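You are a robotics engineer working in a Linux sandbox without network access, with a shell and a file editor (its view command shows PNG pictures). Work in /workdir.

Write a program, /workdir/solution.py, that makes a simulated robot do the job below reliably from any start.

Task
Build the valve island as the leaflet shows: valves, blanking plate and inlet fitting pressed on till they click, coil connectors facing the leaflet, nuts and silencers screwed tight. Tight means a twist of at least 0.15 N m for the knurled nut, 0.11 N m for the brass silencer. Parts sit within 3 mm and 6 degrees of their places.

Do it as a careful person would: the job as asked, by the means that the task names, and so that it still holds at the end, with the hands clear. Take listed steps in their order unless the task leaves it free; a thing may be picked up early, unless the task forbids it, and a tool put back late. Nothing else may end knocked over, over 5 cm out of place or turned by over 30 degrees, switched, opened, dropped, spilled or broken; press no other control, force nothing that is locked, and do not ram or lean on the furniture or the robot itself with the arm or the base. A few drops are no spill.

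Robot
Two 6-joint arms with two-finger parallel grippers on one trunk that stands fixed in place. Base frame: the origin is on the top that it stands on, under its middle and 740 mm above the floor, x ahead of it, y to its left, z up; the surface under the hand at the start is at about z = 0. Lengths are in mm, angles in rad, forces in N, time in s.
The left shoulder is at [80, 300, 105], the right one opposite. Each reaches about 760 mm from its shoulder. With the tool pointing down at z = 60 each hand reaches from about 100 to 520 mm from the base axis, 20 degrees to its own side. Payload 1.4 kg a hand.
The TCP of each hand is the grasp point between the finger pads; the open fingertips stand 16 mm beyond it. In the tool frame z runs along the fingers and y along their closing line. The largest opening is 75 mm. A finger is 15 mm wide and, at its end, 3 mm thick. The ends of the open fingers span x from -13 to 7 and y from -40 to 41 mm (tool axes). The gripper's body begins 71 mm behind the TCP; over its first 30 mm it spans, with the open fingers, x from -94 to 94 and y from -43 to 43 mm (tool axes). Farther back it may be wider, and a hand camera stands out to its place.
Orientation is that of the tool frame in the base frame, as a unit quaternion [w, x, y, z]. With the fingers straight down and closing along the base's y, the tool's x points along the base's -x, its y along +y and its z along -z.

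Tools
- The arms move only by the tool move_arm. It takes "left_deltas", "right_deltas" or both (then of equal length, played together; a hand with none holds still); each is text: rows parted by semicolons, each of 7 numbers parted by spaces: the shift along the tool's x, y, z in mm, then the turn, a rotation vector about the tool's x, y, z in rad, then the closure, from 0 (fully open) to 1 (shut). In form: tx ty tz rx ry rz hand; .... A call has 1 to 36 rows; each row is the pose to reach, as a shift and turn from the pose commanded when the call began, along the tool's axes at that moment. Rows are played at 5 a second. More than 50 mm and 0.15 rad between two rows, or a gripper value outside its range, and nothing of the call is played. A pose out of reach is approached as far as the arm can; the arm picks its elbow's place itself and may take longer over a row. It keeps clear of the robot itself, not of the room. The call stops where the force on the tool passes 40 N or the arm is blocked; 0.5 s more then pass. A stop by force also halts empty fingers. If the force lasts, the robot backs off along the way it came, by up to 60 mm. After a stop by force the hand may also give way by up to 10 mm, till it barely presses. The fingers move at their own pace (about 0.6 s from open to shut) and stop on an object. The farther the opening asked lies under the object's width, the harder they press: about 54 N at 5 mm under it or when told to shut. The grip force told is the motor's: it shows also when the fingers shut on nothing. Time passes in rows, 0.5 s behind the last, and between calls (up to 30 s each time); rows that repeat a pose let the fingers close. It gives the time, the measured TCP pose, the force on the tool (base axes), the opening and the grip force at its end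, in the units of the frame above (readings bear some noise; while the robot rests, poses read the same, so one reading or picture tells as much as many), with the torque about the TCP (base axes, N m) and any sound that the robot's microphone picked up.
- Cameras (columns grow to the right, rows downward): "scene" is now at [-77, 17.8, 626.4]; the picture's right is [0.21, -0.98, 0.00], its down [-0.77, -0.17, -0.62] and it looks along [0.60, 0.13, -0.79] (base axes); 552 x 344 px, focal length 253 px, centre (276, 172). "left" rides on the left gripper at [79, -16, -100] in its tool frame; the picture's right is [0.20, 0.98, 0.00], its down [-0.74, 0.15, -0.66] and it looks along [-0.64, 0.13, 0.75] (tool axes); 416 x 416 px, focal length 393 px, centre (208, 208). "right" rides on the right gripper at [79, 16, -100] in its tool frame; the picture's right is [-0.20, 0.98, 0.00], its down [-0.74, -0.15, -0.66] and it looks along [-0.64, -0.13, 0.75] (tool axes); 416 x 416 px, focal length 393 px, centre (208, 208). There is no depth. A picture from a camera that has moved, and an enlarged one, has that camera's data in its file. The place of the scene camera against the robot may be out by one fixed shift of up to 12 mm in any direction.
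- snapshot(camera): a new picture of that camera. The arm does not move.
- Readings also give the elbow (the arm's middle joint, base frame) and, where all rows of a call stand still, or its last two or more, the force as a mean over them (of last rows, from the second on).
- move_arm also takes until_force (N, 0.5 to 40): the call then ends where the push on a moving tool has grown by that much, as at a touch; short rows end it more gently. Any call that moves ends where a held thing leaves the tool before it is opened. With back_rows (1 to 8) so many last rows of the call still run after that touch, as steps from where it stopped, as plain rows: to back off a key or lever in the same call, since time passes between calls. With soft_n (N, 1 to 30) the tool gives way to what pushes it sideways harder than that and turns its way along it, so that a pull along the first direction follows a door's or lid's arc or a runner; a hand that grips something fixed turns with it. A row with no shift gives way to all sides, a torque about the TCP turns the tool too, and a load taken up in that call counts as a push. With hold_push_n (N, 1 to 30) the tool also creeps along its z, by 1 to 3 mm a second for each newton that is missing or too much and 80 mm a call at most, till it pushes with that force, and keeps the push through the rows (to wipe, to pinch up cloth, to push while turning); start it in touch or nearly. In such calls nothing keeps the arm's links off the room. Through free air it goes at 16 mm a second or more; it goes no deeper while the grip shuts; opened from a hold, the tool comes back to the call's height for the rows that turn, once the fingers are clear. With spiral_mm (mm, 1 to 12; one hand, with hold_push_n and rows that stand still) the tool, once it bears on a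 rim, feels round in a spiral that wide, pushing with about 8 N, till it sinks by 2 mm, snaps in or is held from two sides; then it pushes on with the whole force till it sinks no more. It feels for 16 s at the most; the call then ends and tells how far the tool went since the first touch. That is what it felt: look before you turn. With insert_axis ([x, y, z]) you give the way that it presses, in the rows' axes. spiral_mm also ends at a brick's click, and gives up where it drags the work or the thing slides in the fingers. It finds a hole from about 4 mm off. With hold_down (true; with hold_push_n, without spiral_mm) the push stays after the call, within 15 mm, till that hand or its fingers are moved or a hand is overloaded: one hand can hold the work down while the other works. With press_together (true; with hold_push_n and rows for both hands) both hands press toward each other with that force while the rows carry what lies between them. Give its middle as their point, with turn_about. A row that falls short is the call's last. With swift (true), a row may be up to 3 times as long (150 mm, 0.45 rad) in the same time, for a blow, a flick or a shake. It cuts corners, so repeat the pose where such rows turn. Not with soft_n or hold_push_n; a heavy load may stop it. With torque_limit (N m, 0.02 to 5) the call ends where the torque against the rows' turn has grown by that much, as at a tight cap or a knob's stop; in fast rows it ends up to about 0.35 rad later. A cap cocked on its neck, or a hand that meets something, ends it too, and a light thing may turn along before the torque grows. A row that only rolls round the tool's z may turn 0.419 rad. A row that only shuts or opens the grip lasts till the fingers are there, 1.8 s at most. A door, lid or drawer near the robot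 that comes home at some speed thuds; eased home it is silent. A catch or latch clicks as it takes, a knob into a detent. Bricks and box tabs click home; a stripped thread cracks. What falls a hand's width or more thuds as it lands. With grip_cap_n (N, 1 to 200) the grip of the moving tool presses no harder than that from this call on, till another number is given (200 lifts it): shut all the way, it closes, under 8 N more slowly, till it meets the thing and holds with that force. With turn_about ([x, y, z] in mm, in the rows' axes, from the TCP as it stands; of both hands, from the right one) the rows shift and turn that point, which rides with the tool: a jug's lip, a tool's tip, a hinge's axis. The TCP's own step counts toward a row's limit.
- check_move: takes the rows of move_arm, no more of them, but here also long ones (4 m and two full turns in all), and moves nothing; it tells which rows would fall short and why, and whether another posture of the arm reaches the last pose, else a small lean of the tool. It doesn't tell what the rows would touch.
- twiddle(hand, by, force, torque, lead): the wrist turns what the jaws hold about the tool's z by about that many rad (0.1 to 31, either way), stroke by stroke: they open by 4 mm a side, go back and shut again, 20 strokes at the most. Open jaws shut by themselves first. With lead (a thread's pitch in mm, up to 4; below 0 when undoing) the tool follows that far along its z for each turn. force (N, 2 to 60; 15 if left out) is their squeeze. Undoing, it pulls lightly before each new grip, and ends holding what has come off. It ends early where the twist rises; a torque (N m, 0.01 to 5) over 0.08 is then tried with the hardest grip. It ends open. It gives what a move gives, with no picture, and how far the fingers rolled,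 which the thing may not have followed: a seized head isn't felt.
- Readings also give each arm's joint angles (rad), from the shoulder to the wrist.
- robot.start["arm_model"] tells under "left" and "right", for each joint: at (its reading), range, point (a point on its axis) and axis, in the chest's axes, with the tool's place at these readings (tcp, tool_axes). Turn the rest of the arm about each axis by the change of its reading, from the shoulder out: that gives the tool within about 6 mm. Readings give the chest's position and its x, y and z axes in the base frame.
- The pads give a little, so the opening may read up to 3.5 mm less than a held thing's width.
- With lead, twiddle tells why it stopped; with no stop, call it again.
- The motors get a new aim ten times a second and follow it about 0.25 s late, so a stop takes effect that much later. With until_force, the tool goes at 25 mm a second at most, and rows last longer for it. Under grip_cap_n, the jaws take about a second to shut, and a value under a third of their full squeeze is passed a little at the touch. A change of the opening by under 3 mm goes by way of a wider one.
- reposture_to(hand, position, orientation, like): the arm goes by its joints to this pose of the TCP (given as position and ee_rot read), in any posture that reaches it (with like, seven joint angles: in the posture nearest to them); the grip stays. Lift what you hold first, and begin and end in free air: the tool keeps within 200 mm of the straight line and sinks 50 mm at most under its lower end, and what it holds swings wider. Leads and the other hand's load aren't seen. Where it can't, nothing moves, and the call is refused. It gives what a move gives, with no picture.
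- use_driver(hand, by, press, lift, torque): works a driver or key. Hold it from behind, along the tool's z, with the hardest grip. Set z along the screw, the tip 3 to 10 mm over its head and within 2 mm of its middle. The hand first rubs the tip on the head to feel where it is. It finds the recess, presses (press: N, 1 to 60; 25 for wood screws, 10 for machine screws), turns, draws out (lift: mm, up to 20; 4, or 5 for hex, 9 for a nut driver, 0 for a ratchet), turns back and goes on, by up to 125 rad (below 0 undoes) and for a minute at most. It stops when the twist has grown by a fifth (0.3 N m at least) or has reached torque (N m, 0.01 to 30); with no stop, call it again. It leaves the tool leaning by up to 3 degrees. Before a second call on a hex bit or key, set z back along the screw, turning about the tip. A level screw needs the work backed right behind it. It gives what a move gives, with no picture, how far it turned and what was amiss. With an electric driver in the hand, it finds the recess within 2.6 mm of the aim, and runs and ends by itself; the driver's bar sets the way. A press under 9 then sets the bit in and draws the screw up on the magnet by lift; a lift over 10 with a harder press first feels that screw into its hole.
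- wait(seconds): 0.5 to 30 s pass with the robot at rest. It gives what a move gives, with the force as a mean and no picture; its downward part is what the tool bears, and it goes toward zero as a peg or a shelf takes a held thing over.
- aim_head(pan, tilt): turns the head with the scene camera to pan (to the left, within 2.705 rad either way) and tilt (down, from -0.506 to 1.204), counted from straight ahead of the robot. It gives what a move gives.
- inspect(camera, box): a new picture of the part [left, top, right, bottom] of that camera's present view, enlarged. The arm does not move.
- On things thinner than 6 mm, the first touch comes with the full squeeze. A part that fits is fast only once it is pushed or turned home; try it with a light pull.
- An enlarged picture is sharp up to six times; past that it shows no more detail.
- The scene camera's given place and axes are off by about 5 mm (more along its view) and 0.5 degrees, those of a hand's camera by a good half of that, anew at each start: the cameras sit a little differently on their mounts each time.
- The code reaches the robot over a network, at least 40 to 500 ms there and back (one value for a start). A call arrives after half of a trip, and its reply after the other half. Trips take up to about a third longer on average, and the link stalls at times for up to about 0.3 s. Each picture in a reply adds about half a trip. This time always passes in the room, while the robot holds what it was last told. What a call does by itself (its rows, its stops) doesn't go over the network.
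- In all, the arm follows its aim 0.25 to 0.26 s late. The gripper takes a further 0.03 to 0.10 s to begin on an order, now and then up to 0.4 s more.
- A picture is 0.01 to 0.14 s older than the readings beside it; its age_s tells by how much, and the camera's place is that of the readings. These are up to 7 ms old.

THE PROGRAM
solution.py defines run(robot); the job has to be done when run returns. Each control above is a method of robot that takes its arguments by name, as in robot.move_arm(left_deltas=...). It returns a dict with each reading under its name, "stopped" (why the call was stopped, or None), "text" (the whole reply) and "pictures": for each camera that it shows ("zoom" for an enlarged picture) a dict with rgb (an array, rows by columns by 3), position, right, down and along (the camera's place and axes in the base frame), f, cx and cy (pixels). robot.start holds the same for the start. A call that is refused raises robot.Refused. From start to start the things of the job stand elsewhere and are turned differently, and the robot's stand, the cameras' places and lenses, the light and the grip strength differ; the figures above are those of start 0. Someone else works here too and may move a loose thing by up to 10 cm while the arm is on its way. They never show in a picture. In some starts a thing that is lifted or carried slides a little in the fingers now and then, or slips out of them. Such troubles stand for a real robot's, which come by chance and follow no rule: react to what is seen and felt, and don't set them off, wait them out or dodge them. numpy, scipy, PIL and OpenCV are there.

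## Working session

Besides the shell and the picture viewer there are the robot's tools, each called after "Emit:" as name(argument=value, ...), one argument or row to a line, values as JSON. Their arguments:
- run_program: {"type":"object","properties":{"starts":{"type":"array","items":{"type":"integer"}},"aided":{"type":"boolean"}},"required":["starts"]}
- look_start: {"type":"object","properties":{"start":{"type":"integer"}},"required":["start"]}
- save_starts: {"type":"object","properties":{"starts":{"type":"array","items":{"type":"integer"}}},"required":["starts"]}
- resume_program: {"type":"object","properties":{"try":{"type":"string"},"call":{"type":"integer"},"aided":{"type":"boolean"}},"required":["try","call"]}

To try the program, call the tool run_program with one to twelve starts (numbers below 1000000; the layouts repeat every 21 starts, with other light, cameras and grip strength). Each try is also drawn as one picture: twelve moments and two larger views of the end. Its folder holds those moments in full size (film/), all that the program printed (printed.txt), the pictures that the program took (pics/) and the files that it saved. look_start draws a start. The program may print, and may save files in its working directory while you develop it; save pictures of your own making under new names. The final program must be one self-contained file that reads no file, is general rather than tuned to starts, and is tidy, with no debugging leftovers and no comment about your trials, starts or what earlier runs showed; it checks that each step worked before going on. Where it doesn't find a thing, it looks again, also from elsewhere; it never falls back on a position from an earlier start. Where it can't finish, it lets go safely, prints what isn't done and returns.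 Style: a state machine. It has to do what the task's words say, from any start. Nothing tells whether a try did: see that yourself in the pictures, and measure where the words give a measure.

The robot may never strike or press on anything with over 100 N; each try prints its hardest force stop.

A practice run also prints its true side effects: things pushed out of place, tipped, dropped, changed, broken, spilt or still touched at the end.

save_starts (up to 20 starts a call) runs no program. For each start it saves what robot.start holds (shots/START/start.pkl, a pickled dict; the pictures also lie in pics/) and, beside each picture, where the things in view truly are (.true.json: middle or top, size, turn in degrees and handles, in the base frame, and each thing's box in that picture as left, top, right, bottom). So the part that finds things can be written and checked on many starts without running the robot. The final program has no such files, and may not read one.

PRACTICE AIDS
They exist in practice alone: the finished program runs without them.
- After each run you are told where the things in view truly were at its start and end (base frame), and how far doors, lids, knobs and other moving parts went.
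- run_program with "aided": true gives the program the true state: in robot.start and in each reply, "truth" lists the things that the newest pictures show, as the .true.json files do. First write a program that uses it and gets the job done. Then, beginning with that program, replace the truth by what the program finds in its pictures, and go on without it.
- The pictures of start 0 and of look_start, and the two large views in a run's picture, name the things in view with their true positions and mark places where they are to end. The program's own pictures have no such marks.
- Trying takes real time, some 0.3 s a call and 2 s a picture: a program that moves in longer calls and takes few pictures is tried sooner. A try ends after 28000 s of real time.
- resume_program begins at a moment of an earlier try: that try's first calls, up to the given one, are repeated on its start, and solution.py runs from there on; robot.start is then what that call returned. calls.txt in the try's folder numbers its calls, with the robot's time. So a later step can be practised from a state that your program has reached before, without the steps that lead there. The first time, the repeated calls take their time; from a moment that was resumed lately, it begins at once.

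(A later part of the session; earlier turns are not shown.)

Emit:
run_program(
  starts=[4,5,7,9,12,3],
  aided=true,
)

```text
start 4: the program ran to its end; ended at 435 s after 271 calls; force stops 0; side effects: none; picture: runs/038_start4/film.png
truly, at the start (base frame, mm): solenoid coil middle [529.0, -198.0, 14.0], turned 4.0 degrees; solenoid coil middle [598.0, -396.0, 14.0], turned -82.0 degrees; solenoid coil middle [668.0, -344.0, 14.0], turned 86.0 degrees; solenoid coil middle [492.0, -386.0, 14.0], turned -127.0 degrees; blue valve middle [389.0, -86.0, 33.0], turned 30.0 degrees; knurled nut middle [592.0, -182.0, 8.0], turned -18.0 degrees; red valve middle [114.0, 66.0, 33.0], turned -110.0 degrees; knurled nut middle [675.0, -197.0, 8.0], turned 112.0 degrees; green valve middle [254.0, 38.0, 33.0], turned -88.0 degrees; yellow valve middle [185.0, -246.0, 33.0], turned 168.0 degrees; knurled nut middle [463.0, -156.0, 8.0], turned 38.0 degrees; brass silencer middle [501.0, -129.0, 22.0], turned 9.0 degrees; brass silencer middle [436.0, -322.0, 22.0], turned 83.0 degrees; blue inlet fitting middle [418.0, 40.0, 20.0], turned 163.0 degrees; blanking plate middle [168.0, -18.0, 8.0], turned 175.0 degrees; leaflet middle [581.0, 64.0, 133.0], turned -47.0 degrees
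truly, at the end (base frame, mm): solenoid coil middle [529.0, -198.0, 14.0], turned 4.0 degrees; solenoid coil middle [598.0, -396.0, 14.0], turned -82.0 degrees; solenoid coil middle [668.0, -344.0, 14.0], turned 86.0 degrees; solenoid coil middle [416.0, -182.0, 82.0], turned -45.0 degrees; blue valve middle [389.0, -86.0, 33.0], turned 30.0 degrees; knurled nut middle [592.0, -182.0, 8.0], turned -18.0 degrees; knurled nut middle [675.0, -197.0, 8.0], turned 112.0 degrees; green valve middle [398.0, -200.0, 74.0], turned -46.0 degrees; yellow valve middle [185.0, -246.0, 33.0], turned 168.0 degrees; knurled nut middle [412.0, -186.0, 104.0], turned 178.0 degrees; brass silencer middle [501.0, -129.0, 22.0], turned 9.0 degrees; brass silencer middle [436.0, -322.0, 22.0], turned 83.0 degrees; blue inlet fitting middle [418.0, 40.0, 20.0], turned 163.0 degrees; leaflet middle [581.0, 64.0, 133.0], turned -47.0 degrees
The valve island is built.

start 5: the program ran to its end; ended at 540 s after 329 calls; force stops 0; side effects: none; picture: runs/038_start5/film.png
truly, at the start (base frame, mm): solenoid coil middle [726.0, -427.0, 14.0], turned 108.0 degrees; solenoid coil middle [784.0, -383.0, 14.0], turned 77.0 degrees; solenoid coil middle [416.0, -126.0, 14.0], turned 58.0 degrees; solenoid coil middle [549.0, -457.0, 14.0], turned 89.0 degrees; blue valve middle [333.0, 43.0, 33.0], turned 20.0 degrees; knurled nut middle [346.0, -46.0, 8.0], turned -172.0 degrees; red valve middle [314.0, -340.0, 33.0], turned 70.0 degrees; knurled nut middle [691.0, -339.0, 8.0], turned 100.0 degrees; green valve middle [394.0, 178.0, 33.0], turned -72.0 degrees; knurled nut middle [584.0, -120.0, 8.0], turned 24.0 degrees; yellow valve middle [226.0,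 -121.0, 33.0], turned -52.0 degrees; knurled nut middle [485.0, -196.0, 8.0], turned -99.0 degrees; brass silencer middle [258.0, -258.0, 22.0], turned -91.0 degrees; brass silencer middle [419.0, -390.0, 22.0], turned 53.0 degrees; blue inlet fitting middle [400.0, -313.0, 20.0], turned 174.0 degrees; blanking plate middle [132.0, 114.0, 8.0], turned -15.0 degrees
truly, at the end (base frame, mm): solenoid coil middle [608.0, -402.0, 14.0], turned 108.0 degrees; solenoid coil middle [667.0, -534.0, 14.0], turned 78.0 degrees; solenoid coil middle [451.0, -218.0, 82.0], turned -45.0 degrees; solenoid coil middle [549.0, -457.0, 14.0], turned 89.0 degrees; blue valve middle [333.0, 43.0, 33.0], turned 20.0 degrees; knurled nut middle [447.0, -222.0, 104.0], turned -179.0 degrees; red valve middle [314.0, -340.0, 33.0], turned 70.0 degrees; green valve middle [433.0, -235.0, 73.0], turned -45.0 degrees; knurled nut middle [584.0, -120.0, 8.0], turned 24.0 degrees; yellow valve middle [226.0, -121.0, 33.0], turned -52.0 degrees; knurled nut middle [485.0, -196.0, 8.0], turned -99.0 degrees; brass silencer middle [258.0, -258.0, 22.0], turned -91.0 degrees; brass silencer middle [419.0, -390.0, 22.0], turned 53.0 degrees; blue inlet fitting middle [400.0, -313.0, 20.0], turned 174.0 degrees
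The valve island is built.

start 7: the program ran to its end; ended at 461 s after 279 calls; force stops 0; side effects: none; picture: runs/038_start7/film.png
truly, at the start (base frame, mm): solenoid coil middle [318.0, -108.0, 14.0], turned 29.0 degrees; solenoid coil middle [152.0, -40.0, 14.0], turned -36.0 degrees; solenoid coil middle [238.0, 131.0, 14.0], turned -19.0 degrees; solenoid coil middle [403.0, 42.0, 14.0], turned 168.0 degrees; blue valve middle [496.0, 367.0, 33.0], turned 50.0 degrees; knurled nut middle [246.0, 225.0, 8.0], turned 4.0 degrees; red valve middle [362.0, 277.0, 33.0], turned 86.0 degrees; knurled nut middle [205.0, -163.0, 8.0], turned -70.0 degrees; green valve middle [695.0, 479.0, 33.0], turned -116.0 degrees; knurled nut middle [391.0, -39.0, 8.0], turned -70.0 degrees; yellow valve middle [651.0, 408.0, 33.0], turned 141.0 degrees; knurled nut middle [50.0, 79.0, 8.0], turned -4.0 degrees; brass silencer middle [630.0, 194.0, 22.0], turned 122.0 degrees; brass silencer middle [443.0, 148.0, 22.0], turned 47.0 degrees; blue inlet fitting middle [288.0, 354.0, 20.0], turned 30.0 degrees; blanking plate middle [500.0, 187.0, 8.0], turned -52.0 degrees
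truly, at the end (base frame, mm): solenoid coil middle [318.0, -108.0, 14.0], turned 29.0 degrees; solenoid coil middle [152.0, -40.0, 14.0], turned -36.0 degrees; solenoid coil middle [316.0, 82.0, 82.0], turned -136.0 degrees; solenoid coil middle [403.0, 42.0, 14.0], turned 168.0 degrees; blue valve middle [496.0, 367.0, 33.0], turned 50.0 degrees; knurled nut middle [312.0, 86.0, 104.0], turned 27.0 degrees; red valve middle [362.0, 277.0, 33.0], turned 86.0 degrees; knurled nut middle [205.0, -163.0, 8.0], turned -70.0 degrees; yellow valve middle [298.0, 100.0, 74.0], turned -136.0 degrees; brass silencer middle [443.0, 148.0, 22.0], turned 47.0 degrees; blanking plate middle [500.0, 187.0, 8.0], turned -52.0 degrees; leaflet middle [591.0, -106.0, 133.0], turned -141.0 degrees
The valve island is built.

start 9: the program ran to its end; ended at 524 s after 306 calls; force stops 0; side effects: none; picture: runs/038_start9/film.png
truly, at the start (base frame, mm): solenoid coil middle [507.0, -288.0, 14.0], turned 174.0 degrees; solenoid coil middle [291.0, -321.0, 14.0], turned 86.0 degrees; solenoid coil middle [393.0, -375.0, 14.0], turned -85.0 degrees; blue valve middle [45.0, -81.0, 33.0], turned -39.0 degrees; red valve middle [320.0, -119.0, 33.0], turned -136.0 degrees; knurled nut middle [674.0, -212.0, 8.0], turned 144.0 degrees; green valve middle [211.0, -291.0, 33.0], turned -153.0 degrees; knurled nut middle [410.0, -170.0, 8.0], turned 129.0 degrees; yellow valve middle [-46.0, 107.0, 33.0], turned 176.0 degrees; knurled nut middle [567.0, -470.0, 8.0], turned -68.0 degrees; brass silencer middle [386.0, -17.0, 22.0], turned -32.0 degrees; brass silencer middle [149.0, -94.0, 22.0], turned -2.0 degrees; blue inlet fitting middle [272.0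, 30.0, 20.0], turned -138.0 degrees; blanking plate middle [290.0, 183.0, 8.0], turned 138.0 degrees; leaflet middle [563.0, 23.0, 133.0], turned -48.0 degrees
truly, at the end (base frame, mm): solenoid coil middle [507.0, -288.0, 14.0], turned 174.0 degrees; solenoid coil middle [413.0, -251.0, 82.0], turned -45.0 degrees; solenoid coil middle [393.0, -375.0, 14.0], turned -85.0 degrees; solenoid coil middle [465.0, -566.0, 14.0], turned -102.0 degrees; knurled nut middle [620.0, -408.0, 8.0], turned 24.0 degrees; red valve middle [320.0, -119.0, 33.0], turned -136.0 degrees; knurled nut middle [674.0, -212.0, 8.0], turned 144.0 degrees; green valve middle [211.0, -291.0, 33.0], turned -153.0 degrees; knurled nut middle [409.0, -255.0, 104.0], turned 23.0 degrees; yellow valve middle [395.0, -268.0, 73.0], turned -46.0 degrees; knurled nut middle [567.0, -470.0, 8.0], turned -68.0 degrees; brass silencer middle [386.0, -17.0, 22.0], turned -32.0 degrees
The valve island is built.

start 12: the program ran to its end; ended at 707 s after 443 calls; force stops 0; side effects: none; picture: runs/038_start12/film.png
truly, at the start (base frame, mm): solenoid coil middle [189.0, 86.0, 14.0], turned -86.0 degrees; solenoid coil middle [243.0, 239.0, 14.0], turned 96.0 degrees; solenoid coil middle [351.0, 70.0, 14.0], turned -71.0 degrees; solenoid coil middle [365.0, -156.0, 14.0], turned 155.0 degrees; blue valve middle [379.0, 493.0, 33.0], turned 15.0 degrees; knurled nut middle [120.0, -30.0, 8.0], turned -1.0 degrees; red valve middle [332.0, 321.0, 33.0], turned -131.0 degrees; knurled nut middle [479.0, 166.0, 8.0], turned -68.0 degrees; green valve middle [651.0, 332.0, 33.0], turned -19.0 degrees; knurled nut middle [155.0, -70.0, 8.0], turned 25.0 degrees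; yellow valve middle [780.0, 536.0, 33.0], turned 60.0 degrees; knurled nut middle [252.0, 28.0, 8.0], turned -178.0 degrees; brass silencer middle [699.0, 397.0, 22.0], turned -70.0 degrees; brass silencer middle [303.0, -30.0, 22.0], turned -172.0 degrees; blue inlet fitting middle [472.0, 387.0, 20.0], turned 91.0 degrees; blanking plate middle [538.0, 460.0, 8.0], turned 92.0 degrees
truly, at the end (base frame, mm): solenoid coil middle [385.0, 152.0, 82.0], turned -137.0 degrees; solenoid coil middle [351.0, 70.0, 14.0], turned -71.0 degrees; solenoid coil middle [365.0, -156.0, 14.0], turned 155.0 degrees; blue valve middle [343.0, 545.0, 33.0], turned 0.0 degrees; red valve middle [350.0, 317.0, 33.0], turned 148.0 degrees; green valve middle [651.0, 332.0, 33.0], turned -19.0 degrees; knurled nut middle [155.0, -70.0, 8.0], turned 25.0 degrees; yellow valve middle [369.0, 170.0, 74.0], turned -136.0 degrees; knurled nut middle [382.0, 156.0, 104.0], turned 161.0 degrees; brass silencer middle [303.0, -30.0, 22.0], turned -172.0 degrees; blue inlet fitting middle [472.0, 387.0, 20.0], turned 91.0 degrees; leaflet middle [703.0, 36.0, 133.0], turned -131.0 degrees

start 3: the program ran to its end; ended at 433 s after 292 calls; force stops 0; side effects: none; picture: runs/038_start3/film.png
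truly, at the start (base frame, mm): solenoid coil middle [288.0, -203.0, 14.0], turned -138.0 degrees; solenoid coil middle [376.0, -417.0, 14.0], turned -169.0 degrees; solenoid coil middle [639.0, -331.0, 14.0], turned -78.0 degrees; blue valve middle [438.0, -123.0, 33.0], turned 55.0 degrees; red valve middle [305.0, 4.0, 33.0], turned 126.0 degrees; knurled nut middle [617.0, -195.0, 8.0], turned 168.0 degrees; green valve middle [256.0, 99.0, 33.0], turned 81.0 degrees; knurled nut middle [366.0, -306.0, 8.0], turned -54.0 degrees; yellow valve middle [263.0, -302.0, 33.0], turned 44.0 degrees; knurled nut middle [399.0, -346.0, 8.0], turned 133.0 degrees; brass silencer middle [619.0, -234.0, 22.0], turned -147.0 degrees; brass silencer middle [582.0, -278.0, 22.0], turned -29.0 degrees; blue inlet fitting middle [498.0, -161.0, 20.0], turned -157.0 degrees; blanking plate middle [153.0, -23.0, 8.0], turned 179.0 degrees; leaflet middle [666.0, 6.0, 133.0], turned -50.0 degrees
truly, at the end (base frame, mm): solenoid coil middle [484.0, -251.0, 82.0], turned -45.0 degrees; solenoid coil middle [376.0, -417.0, 14.0], turned -169.0 degrees; solenoid coil middle [639.0, -331.0, 14.0], turned -78.0 degrees; solenoid coil middle [551.0, -442.0, 14.0], turned 14.0 degrees; blue valve middle [438.0, -123.0, 33.0], turned 55.0 degrees; red valve middle [305.0, 4.0, 33.0], turned 126.0 degrees; knurled nut middle [617.0, -195.0, 8.0], turned 168.0 degrees; knurled nut middle [480.0, -255.0, 104.0], turned -107.0 degrees; yellow valve middle [466.0, -268.0, 73.0], turned -46.0 degrees; knurled nut middle [399.0, -346.0, 8.0], turned 133.0 degrees; brass silencer middle [619.0, -234.0, 22.0], turned -147.0 degrees; blue inlet fitting middle [498.0, -161.0, 20.0], turned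 -157.0 degrees
The valve island is built.
```

```bash
cd /workdir; bash tr 038; for d in runs/038*; do echo $d; grep -h "^dipped\|^forced\|^pressed\|heard\|^seated\|^swaying\|astray" $d/log.txt | sed 's/^ *//; s/^\(dipped [^ ]*\).*/\1/' | tr '\n' ';' | cut -c1-700; echo; done
```

```text
--- 038_start12 == 443 t707 VERIFY nut on the coil on the yellow valve
  71 PUSH: the blue has slipped out
  78 CHOOSE: the yellow can't be got at
  192 FETCH: a pose is out of reach
  333 FETCH: the nut has slipped out
--- 038_start3 == 290 t427 FINISH nut on the coil on the yellow valve
--- 038_start4 == 269 t427 FINISH nut on the coil on the green valve
  151 FETCH: the nut is not where it was +161 FETCH
--- 038_start5 == 327 t533 FINISH nut on the coil on the green valve
  166 FETCH: the coil is not held as it should be
--- 038_start7 == 277 t455 FINISH nut on the coil on the yellow valve
--- 038_start9 == 304 t517 FINISH nut on the coil on the yellow valve
runs/038_start12
load astray 0.25;dipped 1.91;dipped 1.93;!253 heard: snap;forced 7.22 True;seated 0.79 [-0.2 0.1 0.1 -0.1 0.8 0.2];dipped 6.04;seated 0.84 [-0.3 0.2 0.3 -0.6 -0.3 -0.4];dipped 3.33;seated 0.94 [0.1 0.2 8.0 -0.4 0.1 2.1];

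runs/038_start3
swaying 3.10;dipped 1.19;dipped 1.19;!139 heard: snap;forced 6.31 True;seated 0.79 [0.2 -0.2 -0.1 0.2 -0.2 -0.3];dipped 5.26;seated 0.86 [-0.0 -0.2 -0.3 -0.7 0.1 0.8];dipped 1.83;seated 0.88 [0.1 0.2 6.7 -1.4 0.1 1.8];seated 0.81 [0.1 -0.4 0.6 1.2 -0.1 5.7];

runs/038_start4
dipped 2.97;dipped 2.97;!104 heard: snap;forced 7.40 True;seated 0.86 [0.3 -0.1 -0.1 0.2 -0.1 0.0];dipped 5.71;seated 0.86 [-0.3 0.2 -0.2 0.1 -0.9 0.3];dipped 3.16;seated 0.93 [-0.2 -0.2 8.8 0.1 -1.4 2.9];seated 0.96 [-0.1 -0.3 1.6 -0.1 -0.6 5.9];

runs/038_start5
swaying 3.14;dipped 1.67;dipped 1.57;!158 heard: snap;forced 7.02 True;seated 0.82 [-0.1 0.1 -0.3 -0.4 0.4 0.5];load astray 0.48;load astray 0.45;dipped 5.65;seated 0.80 [-0.1 0.2 -0.7 0.4 -0.3 0.4];dipped 2.69;seated 0.90 [0.1 0.2 6.8 -1.1 0.0 1.2];seated 0.87 [-0.2 -0.2 0.3 0.6 -1.1 -6.2];

runs/038_start7
swaying 3.43;dipped 2.17;dipped 2.07;!119 heard: snap;forced 6.88 True;seated 0.81 [0.0 0.3 0.4 0.0 0.2 -0.1];dipped 6.54;seated 0.84 [-0.0 0.5 0.3 -0.5 -0.8 -0.0];dipped 1.84;seated 0.95 [-0.0 0.2 7.6 -0.0 -0.7 -0.8];seated 0.79 [0.1 -0.1 -0.5 -1.1 2.7 5.5];

runs/038_start9
swaying 4.22;dipped 1.47;dipped 1.45;!148 heard: snap;forced 6.70 True;seated 0.91 [-0.0 -0.0 -0.1 0.0 -0.1 0.1];load astray 0.58;dipped 6.09;seated 0.88 [0.0 0.2 -0.7 0.3 -0.5 0.6];dipped 0.82;seated 0.69 [-0.0 0.0 6.1 -1.5 0.6 -0.1];seated 0.90 [0.1 -0.3 0.5 0.3 0.3 2.8];
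```

```bash
cd /workdir && wc -l src/* && cat build.py && cat x_stop.py x_few.py
```

```text
   120 src/a_geom.py
   149 src/b_shapes.py
    99 src/c_parts.py
   207 src/d_fit.py
   391 src/e_arm.py
   124 src/f_see.py
   209 src/g_parts.py
   151 src/h_world.py
   397 src/i_plan.py
   235 src/j_skills.py
   502 src/k_job.py
  2584 total
"""build.py final | build.py [-r try call [STATE]] [-x 'stop expression'] [-f extra.py]"""
import sys,glob,re
a=sys.argv[1:]; s=''.join(open(f).read() for f in sorted(glob.glob('/workdir/src/*.py')))
if a==['final']:
    s=''.join(l for l in s.splitlines(True) if not re.match(r'\s*(trace|show|checkpoint)\(',l))
else:
    def opt(k):
        if k not in a: return []
        r=a[a.index(k)+1:]; return r[:next((i for i,x in enumerate(r) if x in('-r','-x','-f')),len(r))]
    r=opt('-r'); s+=open('/workdir/devtail.py').read()
    s+='RESUME = %r\ndef HOOK(job, state): return %s\n'%(r and [r[0],int(r[1]),*r[2:]],(opt('-x') or ['False'])[0])
    for f in opt('-f'): s+=open(f).read()
compile(s,'solution.py','exec'); open('/workdir/solution.py','w').write(s)
_rec=Job.recover
def _recover(job):
    _S['recs']=_S.get('recs',0)+1
    if _S['recs']>MAXREC: raise _Stop()
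    return _rec(job)
Job.recover=_recover
MAXREC=4
_all_slots=island_slots
def island_slots(order):
    c='yellow' if int(_S['robot'].start['left_position'][0]*10)%2 else 'green'
    return [s for s in _all_slots(order) if c in str(s)]
```

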